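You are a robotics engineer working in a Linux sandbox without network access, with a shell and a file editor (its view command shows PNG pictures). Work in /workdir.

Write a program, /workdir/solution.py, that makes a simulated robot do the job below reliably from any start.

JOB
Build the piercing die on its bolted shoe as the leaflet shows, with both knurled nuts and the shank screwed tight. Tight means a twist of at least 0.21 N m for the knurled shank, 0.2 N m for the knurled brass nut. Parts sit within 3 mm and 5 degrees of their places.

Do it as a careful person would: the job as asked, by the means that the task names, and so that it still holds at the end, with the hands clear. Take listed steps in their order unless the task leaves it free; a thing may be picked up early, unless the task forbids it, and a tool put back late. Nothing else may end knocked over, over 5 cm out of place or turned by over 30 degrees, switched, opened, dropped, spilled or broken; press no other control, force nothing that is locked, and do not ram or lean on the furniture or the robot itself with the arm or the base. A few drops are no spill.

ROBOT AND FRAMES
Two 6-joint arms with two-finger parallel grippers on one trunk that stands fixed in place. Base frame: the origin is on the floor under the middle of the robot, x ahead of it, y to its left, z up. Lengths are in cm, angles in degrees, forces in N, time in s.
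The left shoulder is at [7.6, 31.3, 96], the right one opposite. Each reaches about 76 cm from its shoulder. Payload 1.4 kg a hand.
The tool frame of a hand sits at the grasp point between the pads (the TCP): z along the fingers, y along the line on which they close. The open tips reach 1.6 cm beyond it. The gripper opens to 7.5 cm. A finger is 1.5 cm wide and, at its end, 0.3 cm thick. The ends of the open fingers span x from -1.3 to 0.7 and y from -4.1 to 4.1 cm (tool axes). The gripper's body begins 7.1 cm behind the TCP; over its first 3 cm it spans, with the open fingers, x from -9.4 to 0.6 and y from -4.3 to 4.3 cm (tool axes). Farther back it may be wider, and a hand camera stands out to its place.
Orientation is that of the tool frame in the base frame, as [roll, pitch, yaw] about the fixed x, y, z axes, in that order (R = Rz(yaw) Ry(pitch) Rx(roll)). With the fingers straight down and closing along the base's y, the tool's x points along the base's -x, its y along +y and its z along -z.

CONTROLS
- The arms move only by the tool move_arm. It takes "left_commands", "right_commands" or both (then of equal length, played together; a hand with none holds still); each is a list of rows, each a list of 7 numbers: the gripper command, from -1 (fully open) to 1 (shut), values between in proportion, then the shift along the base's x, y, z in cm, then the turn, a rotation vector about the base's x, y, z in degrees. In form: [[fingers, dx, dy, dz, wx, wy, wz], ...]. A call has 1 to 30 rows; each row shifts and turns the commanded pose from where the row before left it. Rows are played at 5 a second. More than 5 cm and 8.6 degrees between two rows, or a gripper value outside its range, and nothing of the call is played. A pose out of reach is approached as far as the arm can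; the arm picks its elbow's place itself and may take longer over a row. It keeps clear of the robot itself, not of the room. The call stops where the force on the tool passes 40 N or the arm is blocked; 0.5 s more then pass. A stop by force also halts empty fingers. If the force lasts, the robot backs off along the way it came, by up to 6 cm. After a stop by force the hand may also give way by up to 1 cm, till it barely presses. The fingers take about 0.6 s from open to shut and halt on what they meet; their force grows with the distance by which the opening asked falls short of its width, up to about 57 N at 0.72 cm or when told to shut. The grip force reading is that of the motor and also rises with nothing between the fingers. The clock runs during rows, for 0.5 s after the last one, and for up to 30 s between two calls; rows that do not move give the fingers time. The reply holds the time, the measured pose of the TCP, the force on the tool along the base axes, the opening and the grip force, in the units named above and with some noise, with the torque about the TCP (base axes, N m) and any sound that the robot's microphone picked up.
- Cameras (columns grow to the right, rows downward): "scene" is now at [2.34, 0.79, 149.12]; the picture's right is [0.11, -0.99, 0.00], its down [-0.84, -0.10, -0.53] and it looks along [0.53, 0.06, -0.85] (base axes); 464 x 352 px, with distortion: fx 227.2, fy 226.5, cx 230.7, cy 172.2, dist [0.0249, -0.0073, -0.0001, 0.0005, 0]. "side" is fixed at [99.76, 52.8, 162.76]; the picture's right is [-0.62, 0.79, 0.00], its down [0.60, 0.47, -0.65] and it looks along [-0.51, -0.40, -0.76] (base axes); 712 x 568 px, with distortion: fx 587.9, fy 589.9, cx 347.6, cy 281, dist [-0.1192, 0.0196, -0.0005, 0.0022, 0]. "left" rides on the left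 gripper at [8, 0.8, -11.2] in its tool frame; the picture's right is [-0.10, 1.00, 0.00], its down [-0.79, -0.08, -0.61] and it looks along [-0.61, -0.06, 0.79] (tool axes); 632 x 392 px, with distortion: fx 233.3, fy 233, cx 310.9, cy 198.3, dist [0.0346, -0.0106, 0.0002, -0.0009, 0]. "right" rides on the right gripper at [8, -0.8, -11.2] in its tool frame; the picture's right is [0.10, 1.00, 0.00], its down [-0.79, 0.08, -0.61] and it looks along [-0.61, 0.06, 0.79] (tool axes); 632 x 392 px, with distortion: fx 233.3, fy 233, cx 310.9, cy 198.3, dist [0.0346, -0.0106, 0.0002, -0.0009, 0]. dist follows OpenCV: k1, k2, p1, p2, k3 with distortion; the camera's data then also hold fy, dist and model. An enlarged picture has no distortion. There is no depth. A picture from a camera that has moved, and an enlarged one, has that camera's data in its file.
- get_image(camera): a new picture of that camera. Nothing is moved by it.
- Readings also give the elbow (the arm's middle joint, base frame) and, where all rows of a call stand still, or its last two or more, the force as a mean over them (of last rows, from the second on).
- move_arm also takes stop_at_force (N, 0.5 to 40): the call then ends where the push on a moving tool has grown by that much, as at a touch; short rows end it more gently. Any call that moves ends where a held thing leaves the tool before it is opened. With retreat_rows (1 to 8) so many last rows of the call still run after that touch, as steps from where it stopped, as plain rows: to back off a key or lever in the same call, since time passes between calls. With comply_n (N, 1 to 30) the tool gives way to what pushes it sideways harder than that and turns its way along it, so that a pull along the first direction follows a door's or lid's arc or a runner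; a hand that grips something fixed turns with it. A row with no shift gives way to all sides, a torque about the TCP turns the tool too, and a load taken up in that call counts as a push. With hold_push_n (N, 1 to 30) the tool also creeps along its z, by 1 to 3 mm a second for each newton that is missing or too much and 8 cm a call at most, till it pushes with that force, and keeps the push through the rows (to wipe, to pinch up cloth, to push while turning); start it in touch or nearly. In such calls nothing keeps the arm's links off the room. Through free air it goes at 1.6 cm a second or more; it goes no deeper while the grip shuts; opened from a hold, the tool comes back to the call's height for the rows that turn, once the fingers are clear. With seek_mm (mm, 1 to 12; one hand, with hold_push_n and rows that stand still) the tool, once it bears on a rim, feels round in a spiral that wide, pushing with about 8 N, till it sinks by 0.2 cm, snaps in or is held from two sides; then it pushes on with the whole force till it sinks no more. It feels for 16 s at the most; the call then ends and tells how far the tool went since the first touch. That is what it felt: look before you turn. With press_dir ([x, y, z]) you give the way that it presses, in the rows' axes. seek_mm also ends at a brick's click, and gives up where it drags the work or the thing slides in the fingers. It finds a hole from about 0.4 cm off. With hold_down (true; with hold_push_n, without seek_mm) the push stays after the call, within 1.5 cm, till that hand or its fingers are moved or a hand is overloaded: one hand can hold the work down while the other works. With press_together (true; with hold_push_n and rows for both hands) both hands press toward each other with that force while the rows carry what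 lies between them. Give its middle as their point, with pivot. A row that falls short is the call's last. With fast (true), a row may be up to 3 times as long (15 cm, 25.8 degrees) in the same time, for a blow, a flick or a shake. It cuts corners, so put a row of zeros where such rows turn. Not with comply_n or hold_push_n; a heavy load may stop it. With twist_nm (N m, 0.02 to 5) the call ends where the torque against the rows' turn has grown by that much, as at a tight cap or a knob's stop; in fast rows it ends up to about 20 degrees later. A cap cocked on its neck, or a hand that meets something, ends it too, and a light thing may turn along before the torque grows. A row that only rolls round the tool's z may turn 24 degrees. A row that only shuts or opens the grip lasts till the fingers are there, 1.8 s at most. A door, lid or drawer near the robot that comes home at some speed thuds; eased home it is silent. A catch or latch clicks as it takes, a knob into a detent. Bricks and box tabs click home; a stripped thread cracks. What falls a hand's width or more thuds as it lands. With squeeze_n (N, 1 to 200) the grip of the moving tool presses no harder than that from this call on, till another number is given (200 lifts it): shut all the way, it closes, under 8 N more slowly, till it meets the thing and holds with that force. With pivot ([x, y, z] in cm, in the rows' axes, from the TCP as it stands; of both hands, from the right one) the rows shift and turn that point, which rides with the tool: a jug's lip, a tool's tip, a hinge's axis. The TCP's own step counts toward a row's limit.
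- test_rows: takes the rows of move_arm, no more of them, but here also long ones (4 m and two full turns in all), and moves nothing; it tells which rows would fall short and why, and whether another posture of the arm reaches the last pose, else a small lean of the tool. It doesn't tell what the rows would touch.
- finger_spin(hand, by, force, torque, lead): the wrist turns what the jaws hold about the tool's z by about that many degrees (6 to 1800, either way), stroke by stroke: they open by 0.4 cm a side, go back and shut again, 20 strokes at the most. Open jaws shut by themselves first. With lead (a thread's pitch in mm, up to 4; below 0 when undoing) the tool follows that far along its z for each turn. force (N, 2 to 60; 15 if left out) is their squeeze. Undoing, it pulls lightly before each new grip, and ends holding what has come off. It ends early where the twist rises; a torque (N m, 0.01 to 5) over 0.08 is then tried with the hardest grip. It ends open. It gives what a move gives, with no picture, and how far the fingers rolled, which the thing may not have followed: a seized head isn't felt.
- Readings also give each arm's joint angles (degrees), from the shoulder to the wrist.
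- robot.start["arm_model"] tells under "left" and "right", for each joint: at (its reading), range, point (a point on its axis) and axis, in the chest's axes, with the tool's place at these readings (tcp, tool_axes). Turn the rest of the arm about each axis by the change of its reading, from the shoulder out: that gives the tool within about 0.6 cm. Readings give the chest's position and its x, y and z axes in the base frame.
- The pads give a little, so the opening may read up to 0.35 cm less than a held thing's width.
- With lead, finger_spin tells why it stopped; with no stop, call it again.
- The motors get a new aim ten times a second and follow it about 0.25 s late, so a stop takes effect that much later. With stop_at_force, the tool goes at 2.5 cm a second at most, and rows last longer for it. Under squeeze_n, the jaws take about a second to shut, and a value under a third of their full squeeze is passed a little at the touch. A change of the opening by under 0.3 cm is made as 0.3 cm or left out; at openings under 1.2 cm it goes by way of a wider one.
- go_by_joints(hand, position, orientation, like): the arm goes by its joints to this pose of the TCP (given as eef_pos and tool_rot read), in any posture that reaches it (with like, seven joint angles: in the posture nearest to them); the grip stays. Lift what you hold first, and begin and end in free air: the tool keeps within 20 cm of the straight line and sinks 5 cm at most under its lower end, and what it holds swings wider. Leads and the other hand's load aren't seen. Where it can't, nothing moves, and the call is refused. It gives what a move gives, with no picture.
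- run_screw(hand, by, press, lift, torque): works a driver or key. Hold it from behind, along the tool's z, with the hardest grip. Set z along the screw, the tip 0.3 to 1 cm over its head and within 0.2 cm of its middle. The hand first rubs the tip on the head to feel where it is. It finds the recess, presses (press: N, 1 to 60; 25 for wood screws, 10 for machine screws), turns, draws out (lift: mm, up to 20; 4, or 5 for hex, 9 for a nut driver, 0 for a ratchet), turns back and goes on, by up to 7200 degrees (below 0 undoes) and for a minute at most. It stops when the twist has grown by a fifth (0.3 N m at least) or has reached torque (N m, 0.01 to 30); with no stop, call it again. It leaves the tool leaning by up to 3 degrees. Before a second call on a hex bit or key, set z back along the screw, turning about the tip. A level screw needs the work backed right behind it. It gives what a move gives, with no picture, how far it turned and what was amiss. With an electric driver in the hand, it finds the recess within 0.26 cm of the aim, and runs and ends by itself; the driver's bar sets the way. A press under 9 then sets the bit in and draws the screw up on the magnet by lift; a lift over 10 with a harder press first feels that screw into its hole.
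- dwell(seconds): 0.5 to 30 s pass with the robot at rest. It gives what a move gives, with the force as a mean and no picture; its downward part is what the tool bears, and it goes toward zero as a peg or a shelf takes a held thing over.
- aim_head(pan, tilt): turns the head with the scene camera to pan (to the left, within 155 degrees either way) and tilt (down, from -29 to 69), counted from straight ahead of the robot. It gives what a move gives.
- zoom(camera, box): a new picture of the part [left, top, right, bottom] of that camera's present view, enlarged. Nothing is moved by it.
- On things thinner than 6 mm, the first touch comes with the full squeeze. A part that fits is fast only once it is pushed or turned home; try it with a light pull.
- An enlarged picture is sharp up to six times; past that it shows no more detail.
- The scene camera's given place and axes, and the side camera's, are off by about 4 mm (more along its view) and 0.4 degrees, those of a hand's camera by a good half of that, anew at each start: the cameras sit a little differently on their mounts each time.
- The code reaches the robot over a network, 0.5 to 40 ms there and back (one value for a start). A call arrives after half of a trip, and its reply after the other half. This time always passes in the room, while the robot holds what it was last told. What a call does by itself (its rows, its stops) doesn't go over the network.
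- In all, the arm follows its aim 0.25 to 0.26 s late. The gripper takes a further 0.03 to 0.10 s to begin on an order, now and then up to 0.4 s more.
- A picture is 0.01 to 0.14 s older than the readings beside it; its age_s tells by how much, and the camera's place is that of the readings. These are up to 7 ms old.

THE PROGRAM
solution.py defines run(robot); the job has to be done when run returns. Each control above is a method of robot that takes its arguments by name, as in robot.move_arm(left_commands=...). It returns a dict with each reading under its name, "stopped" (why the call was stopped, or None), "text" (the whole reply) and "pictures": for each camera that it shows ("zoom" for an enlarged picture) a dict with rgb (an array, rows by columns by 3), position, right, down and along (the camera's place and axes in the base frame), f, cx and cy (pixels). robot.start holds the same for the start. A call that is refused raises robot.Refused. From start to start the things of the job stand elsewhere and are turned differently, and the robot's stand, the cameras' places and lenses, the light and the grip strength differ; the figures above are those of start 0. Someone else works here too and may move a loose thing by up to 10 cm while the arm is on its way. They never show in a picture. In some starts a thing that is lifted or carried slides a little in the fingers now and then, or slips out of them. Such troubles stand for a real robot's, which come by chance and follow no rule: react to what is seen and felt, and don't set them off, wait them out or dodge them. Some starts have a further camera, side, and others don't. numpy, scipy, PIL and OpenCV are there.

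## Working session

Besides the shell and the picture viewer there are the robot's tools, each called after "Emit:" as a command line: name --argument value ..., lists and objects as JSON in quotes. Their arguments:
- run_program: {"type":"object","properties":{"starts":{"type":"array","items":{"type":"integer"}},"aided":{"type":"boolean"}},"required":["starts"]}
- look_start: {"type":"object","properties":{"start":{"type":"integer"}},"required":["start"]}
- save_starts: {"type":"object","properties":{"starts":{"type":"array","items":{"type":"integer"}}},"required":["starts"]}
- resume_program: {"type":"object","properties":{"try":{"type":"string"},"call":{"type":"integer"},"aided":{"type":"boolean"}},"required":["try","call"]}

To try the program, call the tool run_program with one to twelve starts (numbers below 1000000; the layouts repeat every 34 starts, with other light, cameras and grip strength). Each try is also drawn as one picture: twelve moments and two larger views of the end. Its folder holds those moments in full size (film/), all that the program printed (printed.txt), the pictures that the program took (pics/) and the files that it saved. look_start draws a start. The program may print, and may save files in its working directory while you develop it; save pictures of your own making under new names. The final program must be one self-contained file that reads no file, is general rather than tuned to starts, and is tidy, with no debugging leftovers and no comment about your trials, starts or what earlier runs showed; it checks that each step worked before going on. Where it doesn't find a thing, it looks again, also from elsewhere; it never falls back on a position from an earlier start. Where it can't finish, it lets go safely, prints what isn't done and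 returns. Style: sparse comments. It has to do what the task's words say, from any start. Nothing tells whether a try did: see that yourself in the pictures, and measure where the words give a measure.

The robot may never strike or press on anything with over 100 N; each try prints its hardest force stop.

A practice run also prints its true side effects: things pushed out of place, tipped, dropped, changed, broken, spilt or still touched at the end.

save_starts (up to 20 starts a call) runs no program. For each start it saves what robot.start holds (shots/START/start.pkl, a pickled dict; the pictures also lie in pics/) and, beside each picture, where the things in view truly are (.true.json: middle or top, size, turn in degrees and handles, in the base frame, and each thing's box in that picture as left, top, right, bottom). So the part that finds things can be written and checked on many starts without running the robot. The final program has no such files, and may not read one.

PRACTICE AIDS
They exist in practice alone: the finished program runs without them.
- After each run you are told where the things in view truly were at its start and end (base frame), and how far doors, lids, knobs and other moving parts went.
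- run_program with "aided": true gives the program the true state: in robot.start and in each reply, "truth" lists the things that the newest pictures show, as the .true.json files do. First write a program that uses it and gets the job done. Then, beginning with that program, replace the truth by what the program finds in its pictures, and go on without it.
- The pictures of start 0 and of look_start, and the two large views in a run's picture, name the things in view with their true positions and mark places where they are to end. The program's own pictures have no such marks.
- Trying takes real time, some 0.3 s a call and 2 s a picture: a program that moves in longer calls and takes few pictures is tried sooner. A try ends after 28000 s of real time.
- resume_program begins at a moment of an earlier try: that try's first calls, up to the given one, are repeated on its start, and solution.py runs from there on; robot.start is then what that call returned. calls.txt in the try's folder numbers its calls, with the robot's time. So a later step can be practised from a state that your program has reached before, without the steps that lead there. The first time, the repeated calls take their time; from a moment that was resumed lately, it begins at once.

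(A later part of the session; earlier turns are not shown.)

View /workdir/runs/028_start27/film.png

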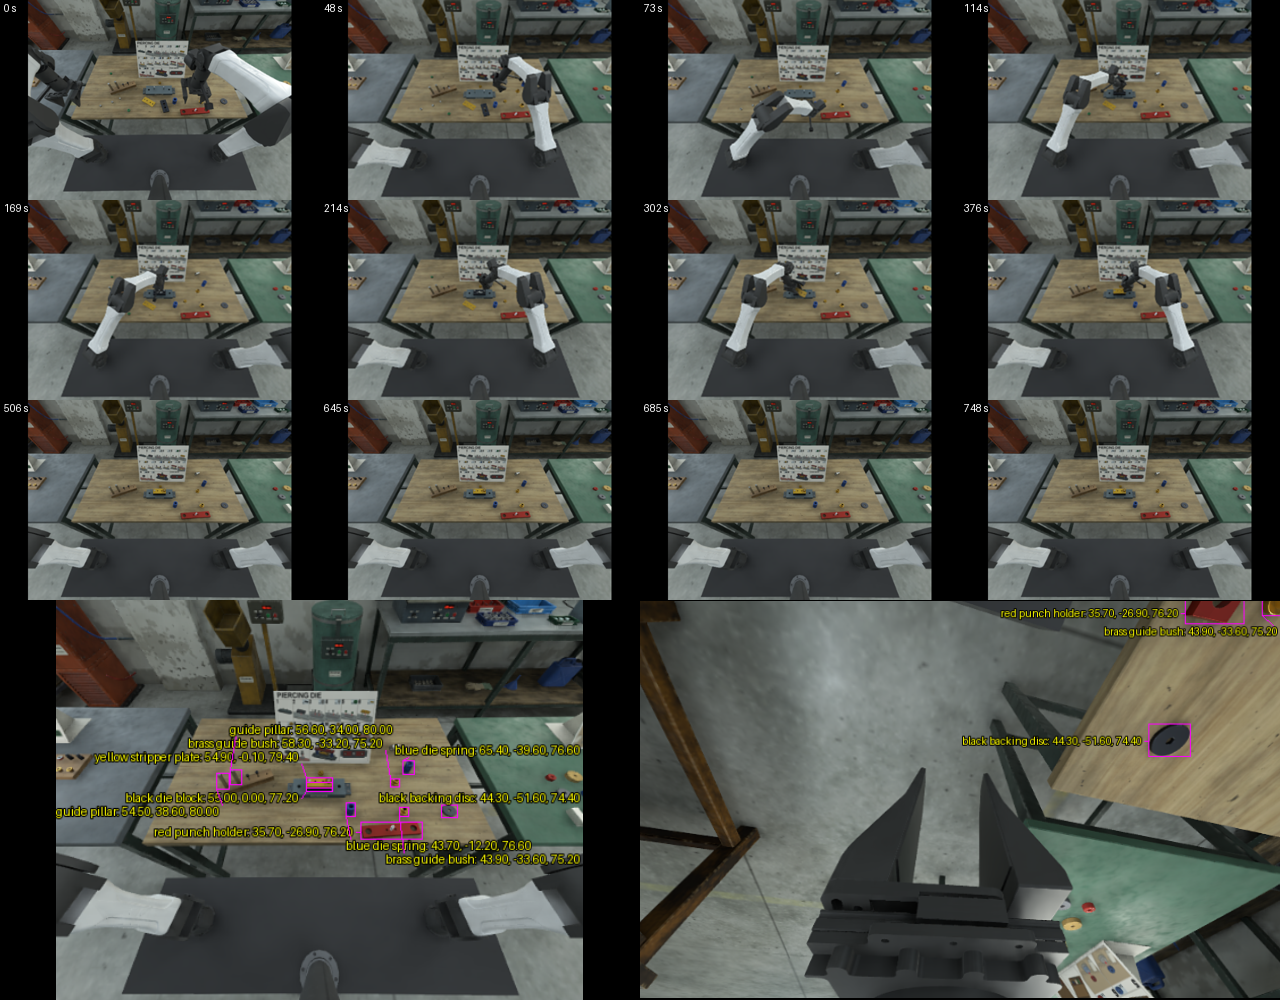

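```bash
cd /workdir && awk '{print $1,$2,$4}' runs/028_start27/calls.txt | awk '$2>290' | awk '{ if ($3==p) {n++} else { if (p!="") printf "%s@%s %s x%d | ", c, t, p, n; p=$3; n=1; c=$1; t=$2} } END {printf "%s@%s %s x%d\n", c,t,p,n}' | fold -w 200; cat > /tmp/lst.py <<'E'
import json,glob,sys,os
import numpy as np
from PIL import Image
d=sys.argv[1]
for f in sorted(glob.glob(d+'/pics/*.json'), key=lambda f:int(os.path.basename(f).split('_')[0])):
    j=json.load(open(f))
    n=int(os.path.basename(f).split('_')[0])
    p=np.array(j['position']);a=np.array(j['along'])
    if p[2]<135 and n>=int(sys.argv[2]):
        hit=p+a*(74.6-p[2])/a[2]
        print(n, np.round(p,1), 'hit',np.round(hit[:2],1), 'f',round(j['f']), Image.open(f[:-5]+'.png').size)
E
python3 /tmp/lst.py runs/028_start27 230
```

```text
217@290.8 move_arm x6 | 223@303.8 zoom x1 | 224@305.9 move_arm x1 | 225@305.9 zoom x1 | 226@307.8 move_arm x5 | 231@313.0 zoom x1 | 232@320.5 move_arm x2 | 234@325.1 zoom x1 | 235@326.5 move_arm x1 | 
236@326.6 zoom x1 | 237@327.7 move_arm x5 | 242@334.5 zoom x2 | 244@336.4 move_arm x1 | 245@336.4 zoom x2 | 247@338.0 move_arm x7 | 254@344.6 zoom x1 | 255@349.1 move_arm x1 | 256@349.1 zoom x1 | 257@
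350.9 move_arm x1 | 258@350.9 zoom x1 | 259@354.0 move_arm x2 | 261@356.3 zoom x1 | 262@359.7 move_arm x3 | 265@362.9 zoom x1 | 266@366.1 move_arm x3 | 269@369.2 zoom x1 | 270@372.6 move_arm x4 | 274@
376.4 zoom x1 | 275@379.8 move_arm x4 | 279@383.6 zoom x1 | 280@387.1 move_arm x3 | 283@390.2 zoom x1 | 284@393.3 move_arm x2 | 286@395.6 zoom x1 | 287@399.2 move_arm x4 | 291@402.8 zoom x1 | 292@406.
1 move_arm x2 | 294@408.5 zoom x1 | 295@411.8 move_arm x3 | 298@414.9 zoom x1 | 299@418.2 move_arm x2 | 301@420.8 zoom x1 | 302@424.2 move_arm x3 | 305@427.6 zoom x1 | 306@430.9 move_arm x2 | 308@433.
3 zoom x1 | 309@436.8 move_arm x3 | 312@440.1 zoom x1 | 313@443.4 move_arm x3 | 316@446.9 zoom x1 | 317@450.2 move_arm x2 | 319@452.8 zoom x1 | 320@455.8 move_arm x4 | 324@461.2 zoom x1 | 325@464.1 mo
ve_arm x4 | 329@469.6 zoom x1 | 330@472.6 move_arm x4 | 334@478.1 zoom x1 | 335@481.2 move_arm x2 | 337@482.8 zoom x1 | 338@488.7 move_arm x1 | 339@488.8 zoom x2 | 341@495.0 move_arm x1 | 342@495.0 zo
om x2 | 344@503.8 move_arm x2 | 346@505.7 aim_head x1 | 347@505.7 get_image x1 | 348@505.8 zoom x17 | 365@516.0 move_arm x2 | 367@518.6 zoom x2 | 369@525.4 move_arm x2 | 371@527.3 aim_head x1 | 372@52
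7.3 get_image x1 | 373@527.4 zoom x17 | 390@538.5 move_arm x2 | 392@541.0 zoom x2 | 394@547.9 move_arm x2 | 396@549.8 aim_head x1 | 397@549.8 get_image x1 | 398@549.9 zoom x17 | 415@560.8 move_arm x2 
| 417@563.3 zoom x2 | 419@570.2 move_arm x2 | 421@572.1 aim_head x1 | 422@572.1 get_image x1 | 423@572.2 zoom x17 | 440@582.7 move_arm x2 | 442@585.2 zoom x2 | 444@592.1 move_arm x2 | 446@594.1 aim_he
ad x1 | 447@594.1 get_image x1 | 448@594.1 zoom x17 | 465@604.5 move_arm x2 | 467@605.3 zoom x2 | 469@613.1 move_arm x2 | 471@615.1 aim_head x1 | 472@615.1 get_image x1 | 473@615.1 zoom x17 | 490@625.
8 move_arm x2 | 492@628.3 zoom x2 | 494@634.6 move_arm x1 | 495@634.7 zoom x2 | 497@643.1 move_arm x2 | 499@644.8 aim_head x1 | 500@644.9 get_image x1 | 501@644.9 zoom x17 | 518@654.6 move_arm x2 | 52
0@657.2 zoom x2 | 522@664.6 move_arm x4 | 526@673.6 zoom x2 | 528@682.6 move_arm x2 | 530@684.8 aim_head x1 | 531@684.8 get_image x1 | 532@684.8 zoom x17 | 549@694.3 move_arm x2 | 551@696.9 zoom x2 | 
553@703.9 move_arm x2 | 555@706.0 aim_head x1 | 556@706.1 get_image x1 | 557@706.1 zoom x17 | 574@717.6 move_arm x1 | 575@717.6 zoom x2 | 577@723.1 move_arm x1 | 578@723.1 zoom x2 | 580@731.2 move_arm
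 x1 | 581@731.2 zoom x2 | 583@740.4 move_arm x1 | 584@740.4 zoom x2 | 586@748.0 move_arm x1
232 [40.1  4.3 86. ] hit [5234.3 -327.2] f 1393 (632, 389)
233 [40.1  4.3 86.1] hit [5238.8 -327. ] f 483 (632, 389)
235 [40.3  3.9 84.7] hit [-468.1   36.9] f 1391 (632, 389)
236 [40.3  3.9 84.7] hit [-468.1   36.9] f 481 (632, 389)
241 [40.2  4.  82.5] hit [-567.    43.4] f 445 (632, 389)
243 [44.9  8.2 92.5] hit [43.   5.8] f 434 (632, 389)
245 [44.6  8.4 90.4] hit [42.9  6.5] f 467 (632, 389)
253 [53.3 -0.6 99.3] hit [55.6  1.9] f 356 (632, 389)
255 [53.8 -1.1 98.3] hit [56.1  1.5] f 339 (632, 389)
261 [53.5 -1.  97.4] hit [55.8  1.3] f 455 (632, 389)
265 [ 35.5 -22.2  85.8] hit [ 56.9 -20.6] f 849 (632, 389)
267 [ 35.6 -21.3  84.4] hit [ 54.8 -19.8] f 1313 (632, 389)
273 [ 45.3 -11.8  91.9] hit [72.1 10.6] f 1393 (632, 389)
274 [ 45.3 -11.8  91.9] hit [72.1 10.6] f 457 (632, 389)
276 [ 45.4 -12.1  90.4] hit [70.6  9.2] f 1390 (632, 389)
277 [ 45.4 -12.1  90.4] hit [70.6  9.2] f 458 (632, 389)
286 [ 45.6 -12.3  91.3] hit [71.9 10.5] f 507 (632, 389)
288 [ 55.1 -18.5  87.6] hit [54.  45.7] f 526 (632, 389)
290 [ 55.3 -17.9  85.7] hit [54.  38.2] f 457 (632, 389)
294 [ 55.  -18.3  85.8] hit [53.9 38.5] f 463 (632, 389)
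298 [ 55.3 -18.4  85.6] hit [54.2 40.4] f 462 (632, 389)
302 [ 55.1 -18.4  85.5] hit [53.8 37.6] f 455 (632, 389)
308 [ 55.  -18.4  85.5] hit [54.1 37.7] f 457 (632, 389)
313 [ 55.1 -18.1  85.2] hit [53.6 39.3] f 452 (632, 389)
317 [ 54.9 -18.   85.7] hit [54.2 34.1] f 456 (632, 389)
321 [ 55.  -18.4  85.5] hit [53.8 37.1] f 464 (632, 389)
326 [ 54.8 -17.9  85.2] hit [53.1 37.3] f 455 (632, 389)
329 [ 55.2 -18.3  85.4] hit [54.  36.9] f 462 (632, 389)
333 [ 55.2 -18.2  85.4] hit [53.9 38. ] f 462 (632, 389)
337 [ 55.3 -18.3  85.2] hit [54.3 35.8] f 465 (632, 389)
341 [ 55.2 -18.2  85.4] hit [54.2 36.6] f 465 (632, 389)
344 [ 55.  -18.4  85.3] hit [54.  34.5] f 470 (632, 389)
348 [ 55.3 -18.3  85.2] hit [54.1 38.5] f 465 (632, 389)
353 [ 55.3 -18.3  85.2] hit [53.9 40.2] f 471 (632, 389)
356 [ 55.2 -18.3  85.1] hit [54.  36.2] f 470 (632, 389)
361 [ 55.  -18.4  85.3] hit [53.8 34.6] f 477 (632, 389)
367 [ 55.  -18.3  85.3] hit [53.9 35.6] f 474 (632, 389)
372 [ 55.2 -18.4  85.2] hit [53.8 36.4] f 478 (632, 389)
375 [ 46.5 -15.2  86.7] hit [82.6 34.9] f 471 (632, 389)
377 [49.2 -1.1 82.9] hit [88.3  1.6] f 847 (632, 389)
378 [49.2 -1.1 82.9] hit [88.3  1.6] f 645 (632, 389)
381 [ 58.7 -15.   84.6] hit [131.1 103. ] f 830 (632, 389)
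382 [ 58.7 -15.   84.6] hit [131.2 103.2] f 648 (632, 389)
406 [49.5 -1.6 83.1] hit [90.   1.2] f 831 (632, 389)
407 [49.5 -1.6 83.1] hit [90.   1.2] f 633 (632, 389)
431 [49.4 -1.1 83.2] hit [91.3  2.1] f 831 (632, 389)
432 [49.4 -1.1 83.2] hit [91.3  2.1] f 633 (632, 389)
456 [49.5 -1.7 83.1] hit [91.   1.3] f 832 (632, 389)
457 [49.5 -1.7 83.1] hit [91.   1.3] f 634 (632, 389)
481 [49.6 -1.5 83.7] hit [93.5  1.9] f 833 (632, 389)
482 [49.6 -1.5 83.7] hit [93.5  1.9] f 637 (632, 389)
506 [43.4 -0.3 85.4] hit [-96.8  12.2] f 742 (632, 389)
507 [43.4 -0.3 85.4] hit [-97.6  12.3] f 570 (632, 389)
531 [49.4 -1.7 83. ] hit [88.1  1.2] f 837 (632, 389)
532 [49.4 -1.7 83. ] hit [88.1  1.2] f 637 (632, 389)
534 [ 55.4 -13.8  83.9] hit [109.1  38.9] f 826 (632, 389)
535 [ 55.4 -13.8  83.9] hit [109.1  38.9] f 641 (632, 389)
559 [49.3 -1.3 83. ] hit [89.6  1.4] f 836 (632, 389)
560 [49.3 -1.3 83. ] hit [89.6  1.4] f 637 (632, 389)
565 [55.6  9.5 83.6] hit [131.2 -64.8] f 787 (632, 389)
566 [55.5  9.5 83.5] hit [129.6 -63.4] f 610 (632, 389)
591 [49.5 -1.4 82.7] hit [87.8  1.1] f 829 (632, 389)
592 [49.5 -1.4 82.7] hit [87.8  1.1] f 630 (632, 389)
615 [43.3 -0.2 88.5] hit [142.4  -8.7] f 789 (632, 389)
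616 [43.3 -0.2 88.4] hit [141.9  -8.7] f 610 (632, 389)
618 [60.9 17.1 86.5] hit [ -80.5 3422.6] f 764 (632, 389)
619 [60.9 17.  86.5] hit [ -68.3 3151.1] f 587 (632, 389)
621 [48.4  2.5 83.4] hit [83.5  0.2] f 807 (632, 389)
622 [48.4  2.5 83.4] hit [83.4  0.2] f 621 (632, 389)
624 [61.   4.2 96.9] hit [68.5  6.5] f 1179 (632, 389)
625 [61.   4.2 96.9] hit [68.5  6.5] f 864 (632, 389)
```

```bash
cd /workdir && cat > /tmp/mont.py <<'E'
import sys,glob
from PIL import Image, ImageDraw
d=sys.argv[1]; ns=sys.argv[2:]
W,H=520,320; C=3
im=Image.new('RGB',(W*C,H*((len(ns)+C-1)//C)))
for i,n in enumerate(ns):
    f=glob.glob(f'{d}/pics/{int(n):03d}_*.png')[0]
    p=Image.open(f).convert('RGB'); p.thumbnail((W,H)); ImageDraw.Draw(p).text((4,4),n,fill=(255,255,0))
    im.paste(p,((i%C)*W,(i//C)*H))
im.save('/workdir/pics/m.png')
E
python3 /tmp/mont.py runs/028_start27 372 375 377 378 381 382 506 534 565 615 621 624
```

```text
(no output)
```

View /workdir/pics/m.png

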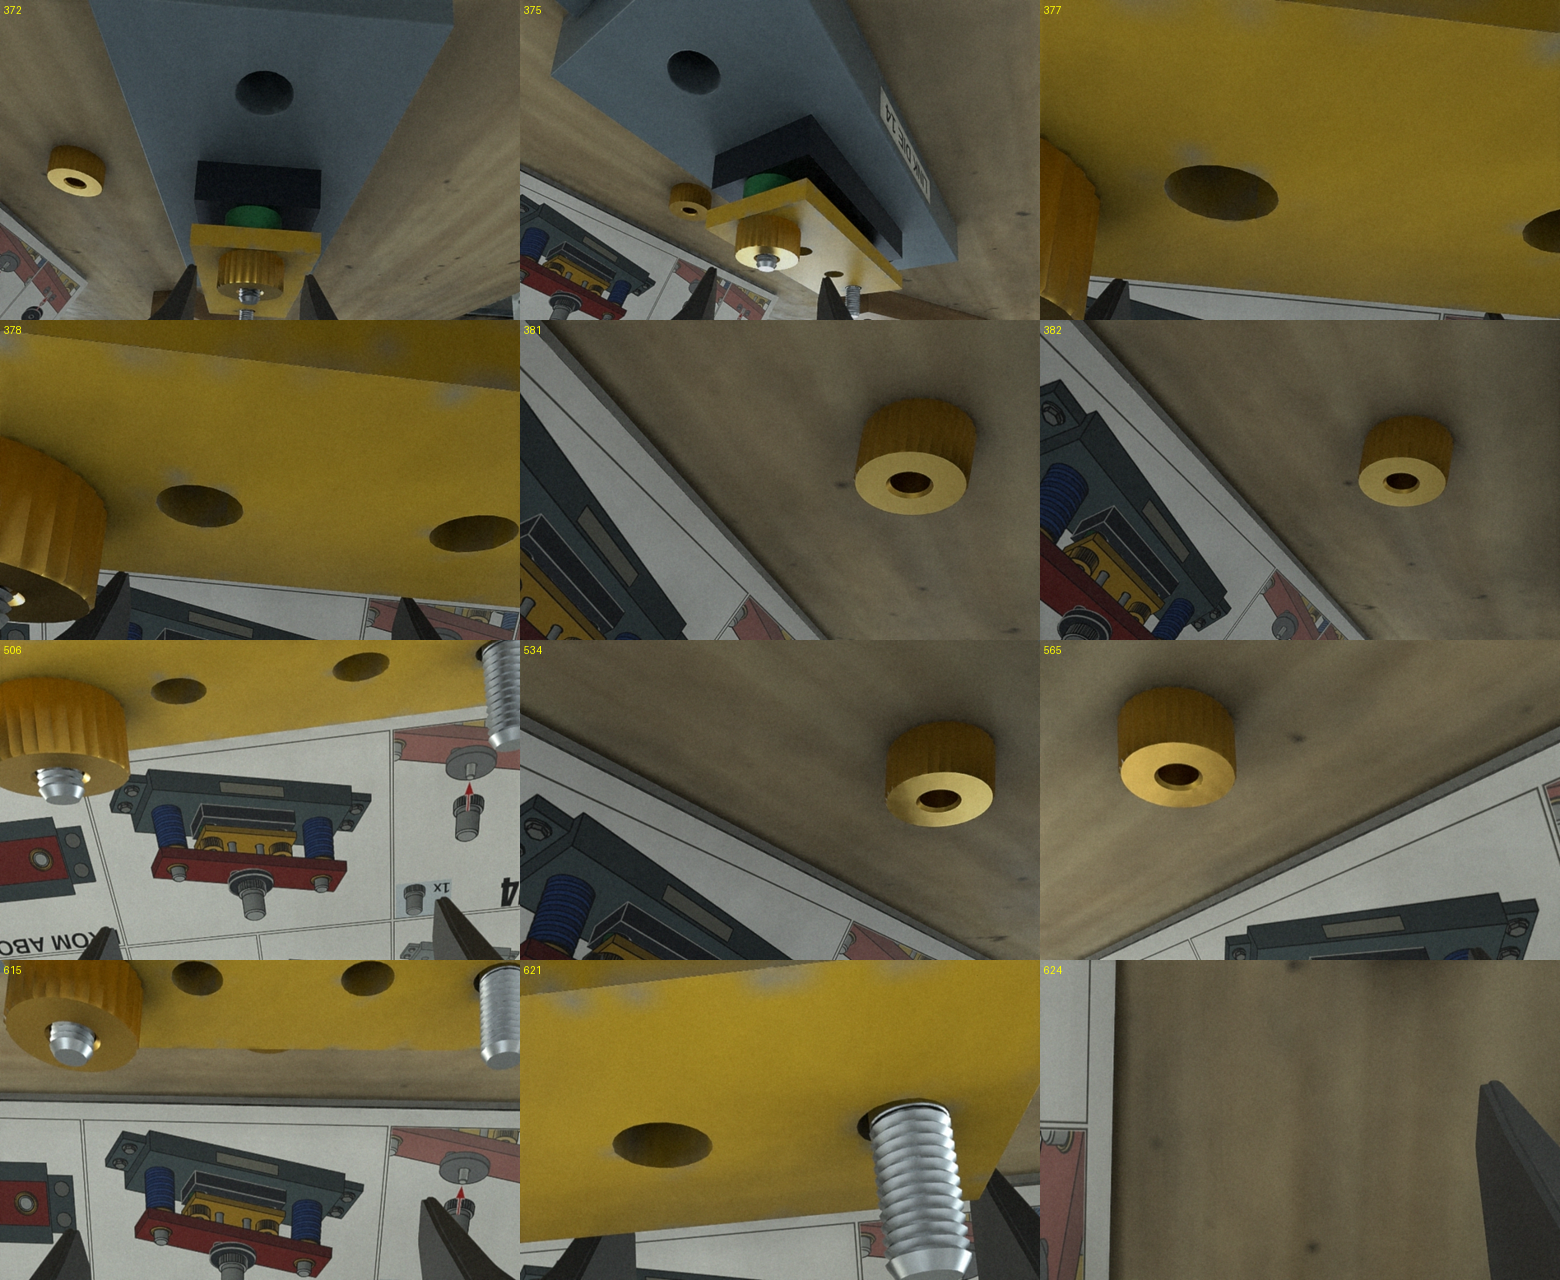

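```bash
cd /workdir && sed -n 1,290p src/f_plan.py
```

```text
# ---------------------------------------------------------------- planning

MARGINS = (0, .2, .4, .6, 1., 1.6, 2.4)
TIGHTNESS = np.array([np.inf, 10, 5, 2.5, 1.3, .5, .15, 0])
EYE = np.array([8, 0, -11.2])
DETOUR = 3.5
STROKE_STEP, KNURL_TIP = 4, .45

# One carry: the part is taken at the pose `start`, with the tool at `grasp` in its frame, and brought to the pose `end`.
Carry = namedtuple('Carry', 'cost arm grasp start end final')


def spaced(a, b, step):
    return np.linspace(a, b, int((b - a) / step) + 2)


@lru_cache
def hand_cloud(opening):
    """Points on the hand, its camera and the wrist (tool frame), and the room that each should keep beneath it."""
    points = []
    for z in (1.6, 1.2, .6, -.2, -1.3, -2.3, -3.3, -4.2, -5, -5.8):
        xs = spaced(Finger.back(z) + .05, .6, .5 if z > 0 else 1.1)
        points += [(x, side * (opening / 2 + u), z) for x in xs for u in (0, Finger.thickness(z)) for side in (1, -1)]
    half = max(4.6, opening / 2 + 3.2)
    points += [(x, y, -6.1) for x in spaced(-9.8, 1, 1.4) for y in spaced(-half, half, 1.4)]
    points += [(x, y, -8.8) for x in (-9.8, 1) for y in spaced(-half, half, 1.4)]
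    points += [(x, y, z) for x, z in ((3, -12), (5, -11.5), (7, -10.3), (8.5, -10.3), (9.6, -11.5), (9.6, -13.5)) for y in (-2, 0, 2)]
    points += [(7.5 * np.cos(a) - 4.4, 7.5 * np.sin(a), z) for a in np.arange(0, 6.2, .4) for z in (-15, -22)]
    points = np.array(points)
    return points, .02 + .055 * (TIP - points[:, 2])


def placed(T, P):
    return P @ np.swapaxes(T[..., :3, :3], -1, -2) + T[..., None, :3, 3]


class Room:
    """Height maps of the things on the table, widened by each margin, and a side from which hands should come by choice."""

    def __init__(self, bodies, favour=np.zeros(3)):
        heights, self.favour = relief(bodies), favour
        (x0, x1), (y0, y1) = cells(np.array([[-10, -41], [16.8, 41]]))
        heights[x0:x1, y0:y1] = 92
        self.maps = [cv2.dilate(heights, disc(margin / CELL)) for margin in MARGINS]

    def gap(self, P, margin=-1):
        return P[..., 2] - self.maps[margin][cells(P)]

    def clearance(self, T, opening):
        """How many of the margins the hand keeps in each of the poses T."""
        cloud, sink = hand_cloud(round(opening, 1))
        kept = np.zeros(len(T), int)
        for first in range(0, len(T), 500):
            rows = np.arange(first, min(first + 500, len(T)))
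            P = placed(T[rows], cloud)
            at, z = np.ravel_multi_index(cells(P), CELLS), P[..., 2] - sink
            for k in reversed(range(len(MARGINS))):
                free = (z > self.maps[k].take(at)).all(1)
                kept[rows[free]] = k + 1
                rows, at, z = rows[~free], at[~free], z[~free]
        return kept

    def hidden(self, T, point):
        """The share of the way from a point to the hand's camera that is barred."""
        way = placed(T, EYE[None]) - point
        return (self.gap(point + np.linspace(.12, .95, 17)[:, None] * way, 1) < 0).mean(-1)


def upright_grasp(tip, tilt):
    """A hold from above on a part's axis, with the lowest corner of the fingers at a height."""
    cross, sine = np.clip(tilt / 45, -.3, .42), np.sin(np.radians(tilt))
    height = tip + max((.6 - cross) * sine, -(.55 + cross) * sine)
    return frame(height * Z) @ hinge(1, -tilt) @ DOWN @ frame((-cross, 0, -TIP))


def cross_grasp(shape, tilt):
    """A hold on a turned part that lies on its side."""
    grip = shape.grip
    height = max((grip.low + grip.high) / 2, grip.high - 1.3)
    bite = min(.5, apply(shape.lying, height * Z)[2] - .35)
    # The fingers keep off the end on which the part may stand.
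    spare = .25 + abs(turn(Y * tilt)[2]) @ (.65, 0, bite)
    height = max(height, spare) if abs(tilt) < 90 else min(height, shape.high[2] - spare)
    return frame(height * Z) @ hinge(1, -tilt) @ DOWN @ frame((.1 * bite, 0, bite - TIP))


def grasps_of(shape, fallen):
    grasps = [upright_grasp(shape.grip.tip, tilt) for tilt in range(-30, 51, 5)]
    # The camera has to see past the block to the end of the shoe, and both ends of the holder.
    if shape is BLOCK:
        grasps = [shifted(G, -2 * X) for G in grasps]
    if shape is HOLDER:
        grasps = [hinge(2, yaw) @ G for yaw in range(45, 136, 15) for G in grasps]
    if fallen:
        grasps += [cross_grasp(shape, side * tilt) for tilt in np.arange(35, 146, 2.5) for side in (1, -1)]
    cloud, sink = hand_cloud(round(shape.grip.width + 1.2, 1))
    body = Shape('', [Round([(0, shape.grip.width / 2), (shape.high[2], shape.grip.width / 2)])]) if shape.round else shape
    return np.array([G for G in grasps if (body.distance(apply(G, cloud)) > sink).all()])


def equivalents(shape, pose, rolls=(0,)):
    """The poses that look like this one and in which the fingers close level, or rolled by so much around a lying part."""
    if not shape.round:
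        return pose @ hinge(2, np.array([0, 180]))
    if is_lying(pose):
        level = frame(pose[:3, 3], turn(Z * heading(pose[:3, 2])) @ turn(Y * angle(Z, pose[:3, 2])))
        poses = level @ hinge(2, np.add.outer([0, 180], rolls).ravel())
    else:
        plumb = frame(pose[:3, 3], None if pose[2, 2] > 0 else turn(180 * Y))
        poses = (plumb if abs(pose[2, 2]) > .995 else pose) @ hinge(2, np.arange(0, 360, 12))
    if shape in REVERSIBLE:
        poses = np.concatenate([poses, poses @ frame(shape.high[2] * Z) @ hinge(1, 180)])
        poses = poses[poses[:, 2, 2] > -.6]
    return poses


def strain(arm, T, rise=0.0, bend=52):
    """How hard it is for an arm to take the poses T and to rise from them. It is unsteady with less than a certain bend."""
    low, high = arm.joints_for(T), arm.joints_for(shifted(T, rise * Z))
    left = np.minimum(slack(low), slack(high))
    return np.where(left > 0, 3 * np.maximum(1 - left / 10, 0) ** 2 + (np.maximum(bend - low[..., 2], 0) / 9) ** 2, np.inf)


class Station:
    """A place where a part is taken or set down, with the cost of each arm and grasp there."""

    def __init__(self, room, arms, grasps, poses, opening, rise=5, easy_tilt=30, bend=52, extra=0.0, sight=None):
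        self.poses = poses
        T = poses[:, None] @ grasps
        tilt = np.degrees(np.arccos(np.clip(-T[..., 2, 2], -1, 1)))
        cost = np.where(tilt < 62, (tilt / easy_tilt) ** 2, np.inf) + (T[..., 2, 1] / .3) ** 2 + np.reshape(extra, (-1, 1))
        cost = np.array([cost + norm(room.favour) - T[..., :3, 0] @ room.favour + strain(arm, T, rise, bend) for arm in arms])
        some = np.isfinite(cost).any(0)
        T = T[some]
        sight = T[:, None, :3, 3] + T[:, None, :3, 2] if sight is None else sight
        cost[:, some] += TIGHTNESS[room.clearance(T, min(opening, WIDEST))] + np.minimum(12 * room.hidden(shifted(T, 2 * Z), sight), 3)
        self.cost, self.best = cost.min(1), cost.argmin(1)

    def choice(self, other=0.0):
        """The least cost together with other costs, the numbers of its arm and grasp, and the part's pose."""
        total = self.cost + other
        k, g = np.unravel_index(total.argmin(), total.shape)
        return total[k, g], k, g, self.poses[self.best[k, g]]


def free_spots(room, corners, start):
    """Open places on the table: the best of each strip in front of the robot, and one near the part."""
    P = np.stack(np.meshgrid(np.arange(26, 48, 1.), np.arange(-50, 51, 1.), TABLE + .3), -1).reshape(-1, 3)
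    reach = cv2.distanceTransform((room.maps[0] < TABLE + .1).astype(np.uint8), cv2.DIST_L2, 5)[cells(P)] * CELL
    reach = np.minimum(reach, [inland(corners, p) - 2 for p in P])
    merit = np.minimum(reach, 11) - .03 * abs(P[:, 0] - 38) - .01 * norm(P - start)
    picks = [np.argmax(np.where(abs(P[:, 1] - y) <= 8, merit, -99)) for y in (-40, -24, -8, 8, 24, 40)]
    return [P[k] - .3 * Z for k in picks if reach[k] > 2.5]


def relay_stations(room, corners, arms, body, grasps, fallen):
    shape, stations, opening = body.shape, [], body.shape.grip.width + 1.2
    for spot in free_spots(room, corners, body.middle):
        rests = [shifted(rest, spot) for rest in ([flat(0, 0, 0, yaw) for yaw in range(0, 180, 15)] if not shape.round else [
            flat(0, 0, 0, yaw) @ shape.lying for yaw in range(0, 360, 30)] if fallen else [])]
        for rest in rests:
            P = apply(rest, shape.skin[:200])
            if room.maps[4][cells(P)].max() < TABLE + .1 and min(inland(corners, p) for p in P[:20]) > 3:
                stations.append(Station(room, arms, grasps, equivalents(shape, rest), opening))
        if shape.round:
            leans = [0] + ([8, -8, 16, -16] if fallen and shape not in UNSTEADY else [])
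            poses = [equivalents(shape, frame(spot + Z * shape.high[0] * np.sin(np.radians(abs(lean))))) @ hinge(1, lean) for lean in leans]
            extra = np.repeat(np.square(leans) / 100, len(poses[0])) + 15 * (shape in UNSTEADY)
            stations.append(Station(room, arms, grasps, np.concatenate(poses), opening, extra=extra))
    return stations


def start_station(room, arms, body, grasps):
    return Station(room, arms, grasps, equivalents(body.shape, body.pose, (0, -7, 7, -14, 14, -21, 21)), body.shape.grip.width + 1.2)


def plan_carry(room, corners, arms, body, goal=None, fallen=False):
    """The first carry of the cheapest way to bring a part to a goal station, or else to any open place."""
    fallen = body.shape.round and (fallen or body.axis[2] < .6)
    grasps = grasps_of(body.shape, fallen)
    start, end = start_station(room, arms, body, grasps), goal(grasps) if goal else None
    if np.isinf(start.cost.min()):
        return None

    def link(a, b, rest=0.0):
        cost, k, g, pose = a.choice(b.cost)
        return Carry(cost + rest, arms[k], grasps[g], pose, b.poses[b.best[k, g]], b is end)

    options = [link(start, end)] if end else []
    if not end or options[0].cost > start.cost.min() + end.cost.min() + DETOUR:
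        relays = relay_stations(room, corners, arms, body, grasps, fallen)
        rests = np.array([DETOUR + link(relay, end).cost if end else 0.0 for relay in relays])
        if end and relays:
            costs = np.array([relay.cost.ravel() for relay in relays])
            hops = np.array([(costs + cost).min(1) for cost in costs]) + DETOUR
            for _ in range(2):
                rests = np.minimum(rests, (hops + rests).min(1))
        options += [link(start, relay, rest) for relay, rest in zip(relays, rests)]
    best = min(options, key=lambda carry: carry.cost, default=None)
    if body.shape in UNSTEADY and not fallen and (not best or best.cost > 15):
        return plan_carry(room, corners, arms, body, goal, True)
    return best if best and np.isfinite(best.cost) else None


def pushed(body, point, way):
    """The poses through which a part slides while a point of it is pushed along a way."""
    poses, point, step, spread = [body.pose], apply(inv(body.pose), point), way / 6, body.shape.radius ** 2 / 3.5
    for _ in range(6):
        middle = apply(poses[-1], body.shape.middle)
        lever = (apply(poses[-1], point) - middle) * (1, 1, 0)
        shift = (spread * step + lever * (lever @ step)) / (spread + lever @ lever)
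        poses.append(nudged(poses[-1], np.r_[shift, np.degrees(np.cross(lever, shift)) / spread], middle))
    return np.array(poses)


def finger_tip_poses(arm, point):
    """Poses with the tips of the shut fingers at a point."""
    toward = flat(*point, heading(point - base_of(arm.side)))
    T = np.array([toward @ hinge(1, -lean) @ hinge(2, roll) @ DOWN @ frame(-TIP * Z) for lean in (0, 15, 30, 45, 53) for roll in range(-90, 91, 45)])
    T[:, 2, 3] += point[2] - placed(T, hand_cloud(0)[0])[..., 2].min(1)
    return T


def plan_nudge(room, arms, points, out, top, marks):
    """The arm and the pose with which shut fingers stand just off an upright face, near one of some points, and see some marks."""
    options, hand = [], Body(hand_shape(0), np.eye(4))
    for arm in arms:
        for point in points:
            T = finger_tip_poses(arm, point)
            P = placed(T, hand_cloud(0)[0])
            T[:, :3, 3] += np.outer(.6 - np.where(P[..., 2] < top + .4, (P - point) @ out, 9).min(1), out)
            cost = strain(arm, T, 4, 58) + strain(arm, shifted(T, -2 * out)) + 10 * (1 + T[:, 2, 2]) + 2 * arm.parked
            cost += TIGHTNESS[room.clearance(T, 0)] + TIGHTNESS[room.clearance(shifted(T, 2 * Z - .8 * out), 0)]
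            cost += [12 * np.mean(~arm.lens.inside(arm.lens.project(M)) | hand.hides(M, arm.lens.eye, .1)) for M in placed(inv(T), marks)]
            options.append((cost.min() + .3 * norm(point - points[0]), arm, T[cost.argmin()]))
    best = min(options, key=lambda option: option[0])
    return best[1:] if np.isfinite(best[0]) else None


def plan_shove(room, full_room, corners, arms, body):
    """The arm, and the first and last pose of its shut fingers, that push a part to where it is easiest to take."""
    P, grasps, options = body.points(), grasps_of(body.shape, body.axis[2] < .6), []
    floor = P[:, 2].min()
    for way in hinge(2, np.arange(0, 360, 30))[:, :3, 0]:
        aside = (P - body.middle) @ np.cross(Z, way)
        for share in (0,) if body.shape.round and not is_lying(body.pose) else (-.65, 0, .65):
            row = P[abs(aside - share * aside.max()) < .4]
            point = row[(row @ way).argmin()] * (1, 1, 0) + floor * Z
            for length in (3.5, 6):
                slid = pushed(body, point, way * length)
                swept = placed(slid, body.shape.skin[:100]).reshape(-1, 3)
                crowded = np.mean(room.maps[0][cells(swept)] > floor + .3)
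                if crowded > .03 or min(inland(corners, p) for p in swept[-20:]) < 2:
                    continue
                after = min(start_station(room, arms, Body(body.shape, slid[-1]), grasps).cost.min(), 20 + nearness(arms, slid[-1]))
                for arm in arms:
                    T = finger_tip_poses(arm, point + .3 * Z)
                    first = np.concatenate([shifted(T, -way * back) for back in (1.3, 2.2)])
                    last = np.tile(shifted(T, way * (length - .7)), (2, 1, 1))
                    cost = strain(arm, first, 3) + strain(arm, last, 3) + 4 * (1 + first[:, 2, 2])
                    if np.isfinite(cost).any():
                        cost += TIGHTNESS[full_room.clearance(first, 0)] + TIGHTNESS[room.clearance(last, 0)]
                        cost += TIGHTNESS[room.clearance((first + last) / 2, 0)]
                        options.append((cost.min() + after + 200 * crowded + .1 * length - 2 * way @ room.favour, arm, first[cost.argmin()], last[cost.argmin()]))
    best = min(options, key=lambda option: option[0], default=[np.inf])
    return best[1:] if np.isfinite(best[0]) else None


def nearness(arms, pose):
    return min(abs(norm((pose[:3, 3] - base_of(arm.side))[:2]) - 40) for arm in arms)


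def lifted(arm, q, level, inward=0.0):
    """The joints with the tool raised to a level: straight up as far as they reach, then by the shoulder."""
    T = arm.pose_at(q)
    out = (T[:3, 3] - base_of(arm.side)) * (1, 1, 0)
    way = Z * max(level - T[2, 3], 0) - unit(out) * np.clip(norm(out) - 35, 0, inward)
    for step in arm.joints_for(np.array([shifted(T, way * share) for share in np.linspace(.1, 1, 10)])):
        if slack(step) < min(slack(q), 0) - .5:
            break
        q = step
    return q - np.eye(6)[1] * np.degrees(max(level - arm.pose_at(q)[2, 3], 0) / norm(out))


def route(room, arm, goal, opening):
    """Corners in joint space of the lowest way to a goal on which the hand and its load stay well clear."""
    cloud, sink = hand_cloud(round(opening, 1))
    if arm.held:
```

```bash
cd /workdir && cat src/dev_main.py | head -150; cat tools/lib.py; cat tools/fake.py | head -120
```

```text
import os, sys, pickle, time, traceback
sys.stdout = open('log.txt', 'w', buffering=1)
np.set_printoptions(precision=2, suppress=True, linewidth=200)
DEV = dict(calls=0, t=0.0, n=0, pics=0)
SH = {s.name: s for s in (SHOE, RACK, LEAFLET, BLOCK, STRIPPER, HOLDER, BUTTON, PIN, SPACER, NUT, PILLAR, SPRING, BUSH, PUNCH, DISC, SHANK)}
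os.makedirs('tr', exist_ok=True)
START = int(os.getcwd().split('start')[-1].split('_')[0])


def note(*a):
    print('%d %.0f' % (DEV['calls'], DEV['t']), *a)


def trace(tag, view, bodies, *others):
    im = view.rgb.copy()
    for b in bodies:
        P, _ = outline(view, b, [*bodies, *others], 5)
        for u, v in view.project(apply(b.pose, P)) if len(P) else []:
            im[int(round(v)), int(round(u))] = (255, 0, 255)
    name = 'tr/%04d_%s' % (DEV['calls'], tag)
    while os.path.exists(name + '.jpg'): name += '_'
    cv2.imwrite(name + '.jpg', im[..., ::-1], [cv2.IMWRITE_JPEG_QUALITY, 92])
    pack = lambda b: (b.name, b.pose, b.give, b.expected, b.pivot, b.shape.solids[0].half * 2 if b.name == 'hand' else 0)
    pickle.dump(dict(png=cv2.imencode('.webp', view.rgb, [cv2.IMWRITE_WEBP_QUALITY, 97])[1], f=view.f, centre=view.centre, pose=view.pose,
                     bodies=[pack(b) for b in bodies], others=[pack(b) for b in others]), open(name + '.pkl', 'wb'))


class Counted:
    Refused = None

    def __init__(self, robot):
        self.robot, self.start, self.Refused = robot, robot.start, robot.Refused

    def __getattr__(self, name):
        def call(**kw):
            t0 = time.time()
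            r = getattr(self.robot, name)(**kw)
            DEV.setdefault('real', {}).setdefault(name, []).append(time.time() - t0)
            DEV['calls'] += 1
            DEV['t'] = r.get('t', DEV['t'])
            if 't' in r:
                pickle.dump((name, kw, {k: v for k, v in r.items() if k not in ('pictures', 'arm_model')}), open('moves.pkl', 'ab'))
                DEV['last'] = {k: v for k, v in r.items() if k != 'pictures'}
            if r.get('stopped') or 'out of reach' in r.get('text', '') or 'sound' in r.get('text', '').lower() or 'hear' in r.get('text', '').lower():
                note('   >>', name, r.get('stopped'), '|', ' / '.join(l for l in r['text'].split('\n') if not l.startswith(('left_', 'right_', 'chest', 'head', 't:')))[:500])
            return r
        return call


def checkpoint(job):
    import io
    class P(pickle.Pickler):
        def persistent_id(self, o):
            if isinstance(o, Shape) and o.name in SH: return ('shape', o.name)
            if isinstance(o, Seat): return ('seat', SEATS.index(o))
            if isinstance(o, Counted): return ('robot', '')
            if isinstance(o, type) and globals().get(o.__name__) is o and o.__module__ == Job.__module__: return ('class', o.__name__)
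    os.makedirs('state', exist_ok=True)
    P(open('state/%d.pkl' % DEV['calls'], 'wb')).dump((job, dict(DEV)))
    note('checkpoint', {k: (len(v), round(sum(v))) for k, v in DEV.get('real', {}).items()}, 'cpu %.0f' % time.process_time())


def resumed(robot):
    if robot.start['t'] < .01:
        return None
    class U(pickle.Unpickler):
        def persistent_load(self, p):
            return {'shape': SH.get, 'seat': lambda k: SEATS[k], 'robot': lambda k: robot, 'class': globals().get}[p[0]](p[1])
    job, dev = U(open(open('/workdir/resume.txt').read().strip(), 'rb')).load()
    DEV.update(dev)
    for arm in job.arms:
        note('resumed', robot.start['t'], dev['t'], robot.start.get(arm.name + '_eef_pos'), dev['last'][arm.name + '_eef_pos'])
    return job
import sys,time;sys.path.insert(0,'/workdir/tools')
from common import *
for _f in sorted(glob.glob('/workdir/src/[a-w]_*.py')): exec(compile(open(_f).read(),_f,'exec'))
def overlay(view,bodies,others=(),sc=1,labels=None):
    im=cv2.resize(view.rgb,None,fx=sc,fy=sc,interpolation=cv2.INTER_CUBIC) if sc!=1 else view.rgb.copy()
    for k,b in enumerate(bodies):
        P,_=outline(view,b,list(bodies)+list(others),3)
        for u,v in (view.project(apply(b.pose,P))+.5)*sc-.5 if len(P) else []:
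            im[int(round(v)),int(round(u))]=(255,0,255) if b.give is not None else (0,255,255)
        if labels: cv2.putText(im,labels[k],tuple(int(x) for x in view.project(b.middle)*sc+(12,-12)),0,.45,(255,255,255))
    return im
SH={s.name:s for s in (SHOE,RACK,LEAFLET,BLOCK,STRIPPER,HOLDER,BUTTON,PIN,SPACER,NUT,PILLAR,SPRING,BUSH,PUNCH,DISC,SHANK)}
def calib(items,make,D,names,reaches=(6,4,3,2,2,1.5,1.5),rest=None):
    """items: (view, body(loosened), others); make(D)->solids"""
    for reach in reaches:
        S=Shape('x',make(D));n=len(names);H=np.zeros((n,n));g=np.zeros(n)
        for v,b,oth in items:
            b.shape=S;refine([v],[b],oth,(reach,reach))
            step=2.5*norm(b.middle-v.eye)/v.f*1.00037
            eye=apply(inv(b.pose),v.eye)
            def pts(S): return [np.vstack(x) for x in zip(*[e for s in S for e in s.edges(eye,step)])]
            P,Dd=pts(S.solids);W=apply(b.pose,P)
            keep=~np.any([crosses(s,P,eye,-.015) for s in S.solids],0)&v.inside(v.project(W))
            for o in oth: keep&=~o.hides(W,v.eye,.1 if o.name=='hand' else -.015)
            uv,nn=drawn(v,b,P,Dd);miss,w=v.nearest_edges(uv,nn,reach);w=w*keep/(1+(miss/max(.5,reach/3))**2)/3
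            J=[]
            for k in range(6):
                d=np.zeros(6);d[k]=1e-3
                J.append(((v.project(apply(nudged(b.pose,d,apply(b.pose,b.pivot)),P))-uv)*nn).sum(1)/1e-3)
            for nm in names:
                d=dict(D);d[nm]+=1e-6;P2=pts(make(d))[0]
                J.append(((v.project(apply(b.pose,P2))-uv)*nn).sum(1)/1e-6 if P2.shape==P.shape else 0*miss)
            J=np.array(J).T;pr=np.linalg.inv(b.give);A=J.T@(J*w[:,None]);A[:6,:6]+=pr;r=J.T@(w*miss);r[:6]-=pr@offset(b)
            K=np.linalg.solve(A[:6,:6],A[:6,6:]);H+=A[6:,6:]-A[6:,:6]@K;g+=r[6:]-K.T@r[:6]
        d=np.linalg.solve(H+np.eye(n)*20,g)
        for nm,x in zip(names,d): D[nm]=float(D[nm]+x)
    sd=np.sqrt(np.diag(np.linalg.inv(H+np.eye(n))))
    print(len(items),' '.join('%s=%.3f(%.3f)'%(nm,D[nm],s) for nm,s in zip(names,sd)))
def nudge_to(v,b,others,reach,blur=1.5):
    P,Dd=outline(v,b,others,2.5)
    if len(P)<12: return 0
    uv,n=drawn(v,b,P,Dd);s,at=peak(slide(v.edges,uv,n,reach,blur))
    c=b.middle;b.pose=shifted(b.pose,v.on_level(v.project(c)+at-reach,c[2])-c);return s
def note(*a): print(*a)
def trace(*a): pass
def load_trace(path):
    d=pickle.load(open(path,'rb'));T=d['pose']
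    v=View(dict(rgb=cv2.imdecode(d['png'],1),f=d['f'],cx=d['centre'][0],cy=d['centre'][1],position=T[:3,3],right=T[:3,0],down=T[:3,1],along=T[:3,2]))
    def un(t):
        b=Body(hand_shape(t[5]) if t[0]=='hand' else SH[t[0]],t[1]);b.give,b.expected,b.pivot=t[2:5];return b
    return v,[un(t) for t in d['bodies']],[un(t) for t in d['others']]
# dry run of solution.py with a friction-only arm and perfect vision: python3 tools/fake.py START
import sys,os,pickle,numpy as np
S=int(sys.argv[1]);d='/tmp/fake_start%d'%S;os.system('rm -rf %s;mkdir -p %s'%(d,d));os.chdir(d)
out=sys.stdout
G={'__name__':'sol'};exec(compile(open('/workdir/solution.py').read(),'/workdir/solution.py','exec'),G);globals().update({k:v for k,v in G.items() if k[0]!='_'})
rng=np.random.default_rng(S)
class Fake:
    Refused=ValueError
    def __init__(s):
        s.start=pickle.load(open('/workdir/shots/%d/start.pkl'%S,'rb'));s.t=0;s.pics=0
        s.cmd={n:frame(s.start[n+'_eef_pos'],Rotation.from_euler('xyz',s.start[n+'_tool_rot'],degrees=True).as_matrix()) for n in('left','right')}
        s.q={n:inverse(1 if n=='left' else -1,s.cmd[n]) for n in s.cmd};s.w={n:7.5 for n in s.cmd};s.width=0
    def move_arm(s,**kw):
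        r=dict(stopped=None,text='')
        for n in s.cmd:
            side=1 if n=='left' else -1;rows=kw.get(n+'_commands',[]);assert len(rows)<=30
            arm=JOB[0].arms[n=='right']
            for row in rows:
                k=3 if kw.get('fast') else 1
                assert norm(row[1:4])<=5*k and norm(row[4:])<=8.6*k and -1<=row[0]<=1 and all(type(x) in(float,int) for x in row),row
                s.cmd[n]=frame(s.cmd[n][:3,3]+row[1:4],turn(row[4:])@s.cmd[n][:3,:3]);a=inverse(side,s.cmd[n])+arm.sag(s.q[n])
                p=PLAY+rng.normal(size=6)*SCATTER*.7;s.q[n]=np.clip(s.q[n],a-abs(p),a+abs(p));s.t+=.2
                s.w[n]=max((1-row[0])*3.75,s.width-.05)
            if rows and rng.random()<.01 and not arm.held and s.w[n]>6:
                r['text']='out of reach';s.cmd[n]=nudged(forward(side,s.q[n]),rng.normal(size=6)*np.repeat([.3,2],3),forward(side,s.q[n])[:3,3])
            T=forward(side,s.q[n]);r.update({n+'_eef_pos':T[:3,3],n+'_tool_rot':Rotation.from_matrix(T[:3,:3]).as_euler('xyz',degrees=True),n+'_gripper_width':s.w[n],n+'_ft_force':[0,0,0],n+'_moment':[0,0,0],n+'_grasp_force':50*(s.w[n]<s.width)})
        s.t+=.5;r['t']=s.t;return r
    def zoom(s,camera,box):
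        s.pics+=1;assert len(box)==4 and box[2]>box[0] and box[3]>box[1]
        return dict(pictures=dict(zoom=s.start['pictures'][camera]))
R=Fake();JOB=[]
def lock(view,bodies,others=(),hand=None):
    for b in [*bodies,hand]:
        if b is not None and b.give is not None: b.spread=b.give*.05
    return .9
FOUND=[Body(G['SH'][n],T) for n,T in pickle.load(open('/workdir/shots/%d/found.pkl'%S,'rb'))]
class Ov:
    y=next(b for b in FOUND if b.name=='shoe').position[1];corners=np.array([[23,y-64,74],[85,y-64,74],[85,y+64,74],[23,y+64,74.]])
    def leaflet(s): return next((b for b in FOUND if b.name=='leaflet'),None)
    def confirms(s,*a): return True
def find(ov,known,wanted,upset=False,ghosts=()):
    got=[];wanted=list(wanted)
    for b in FOUND:
        if b.shape in wanted and b not in known: got.append(b);wanted.remove(b.shape)
    return got
G.update(lock_on=lock,refine=lambda views,bodies,others=(),reaches=0,hand=None:lock(views,bodies,others,hand),agreement=lambda *a:.9,trace=lambda *a:0,checkpoint=lambda j:0,
         take_overview=lambda *a:Ov(),find_parts=find)
_init=Job.__init__
def init(self,robot): JOB[:]=[self];_init(self,robot)
Job.__init__=init
_take=Job.take
def take(self,body,*a): R.width=body.shape.grip.width;return _take(self,body,*a)
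Job.take=take
_shove=Job.shove
def shove(self,body):
    R.width=0;plan=plan_shove(self.room(body),self.room(),self.corners,self.arms,body)
    if plan:
        a,b=(apply(T,TIP*Z) for T in plan[1:]);way=unit((b-a)*(1,1,0));P=body.points();P=P[abs((P-a)@np.cross(Z,way))<.6];p=P[(P@way).argmin()]
        new=pushed(body,p,way*((b-p)@way+.7))[-1]
    _s=self.survey
    def sv(): body.pose=new;_s()
    self.survey=sv
    try: _shove(self,body)
    finally: del self.survey
Job.shove=shove
H={}
_measure=Job.measure
def measure(self,arm,seat,heights,enough):
    H['now']=seat;h=H.setdefault(seat,.8 if seat.shape in THREADED else .5 if rng.random()<.25 else 0)
    return _measure(self,arm,seat,[h],enough)
Job.measure=measure
_press=Job.press
def press(self,seat): R.width=0;_press(self,seat);H[seat]=0
Job.press=press
_twist=Arm.twist
def twist(self,path,opening,fast):
    seat=H['now'];R.width=2*seat.shape.high[0];_twist(self,path,opening,fast);step=4
    H[seat]-=(len(path)-1)*step/360*.125
    t=max(-H[seat],0)/.125*360/16*.2
    if self.fingers<.9 and t>.2: t=.2;H[seat]=-.125*16/360
    if t>.55: t=.55;H[seat]=-.125*44/360
    return t
Arm.twist=twist
_centre=Job.centre_holder
def centre(self,*tol):
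    h=next(b for b in self.assembly if b.name=='holder');R.width=0
    if len(self.built)==len(SEATS) and 'tw' not in H: H['tw']=1;h.move_to(nudged(h.pose,np.r_[0,.2,0,0,0,-2.5],h.position))
    H['c']=h
    try: return _centre(self,*tol)
    finally: H['c']=None
Job.centre_holder=centre
_glide=Arm.glide
def glide(self,goal,pace=1.5,touching=False):
    a=self.pose;r=_glide(self,goal,pace,touching);h=H.get('c')
    if h and touching:
        d=unit((self.pose-a)[:3,3]*(1,1,0))*.1;lever=(apply(self.pose,TIP*Z)-h.position)*(1,1,0)
        h.move_to(nudged(h.pose,np.r_[d/2,np.degrees(np.cross(lever,d))/2/72],h.position))
    return r
Arm.glide=glide
G['run'](R)
print(S,'t %.0f pics %d calls %d'%(R.t,R.pics,DEV['calls']),file=out)
```

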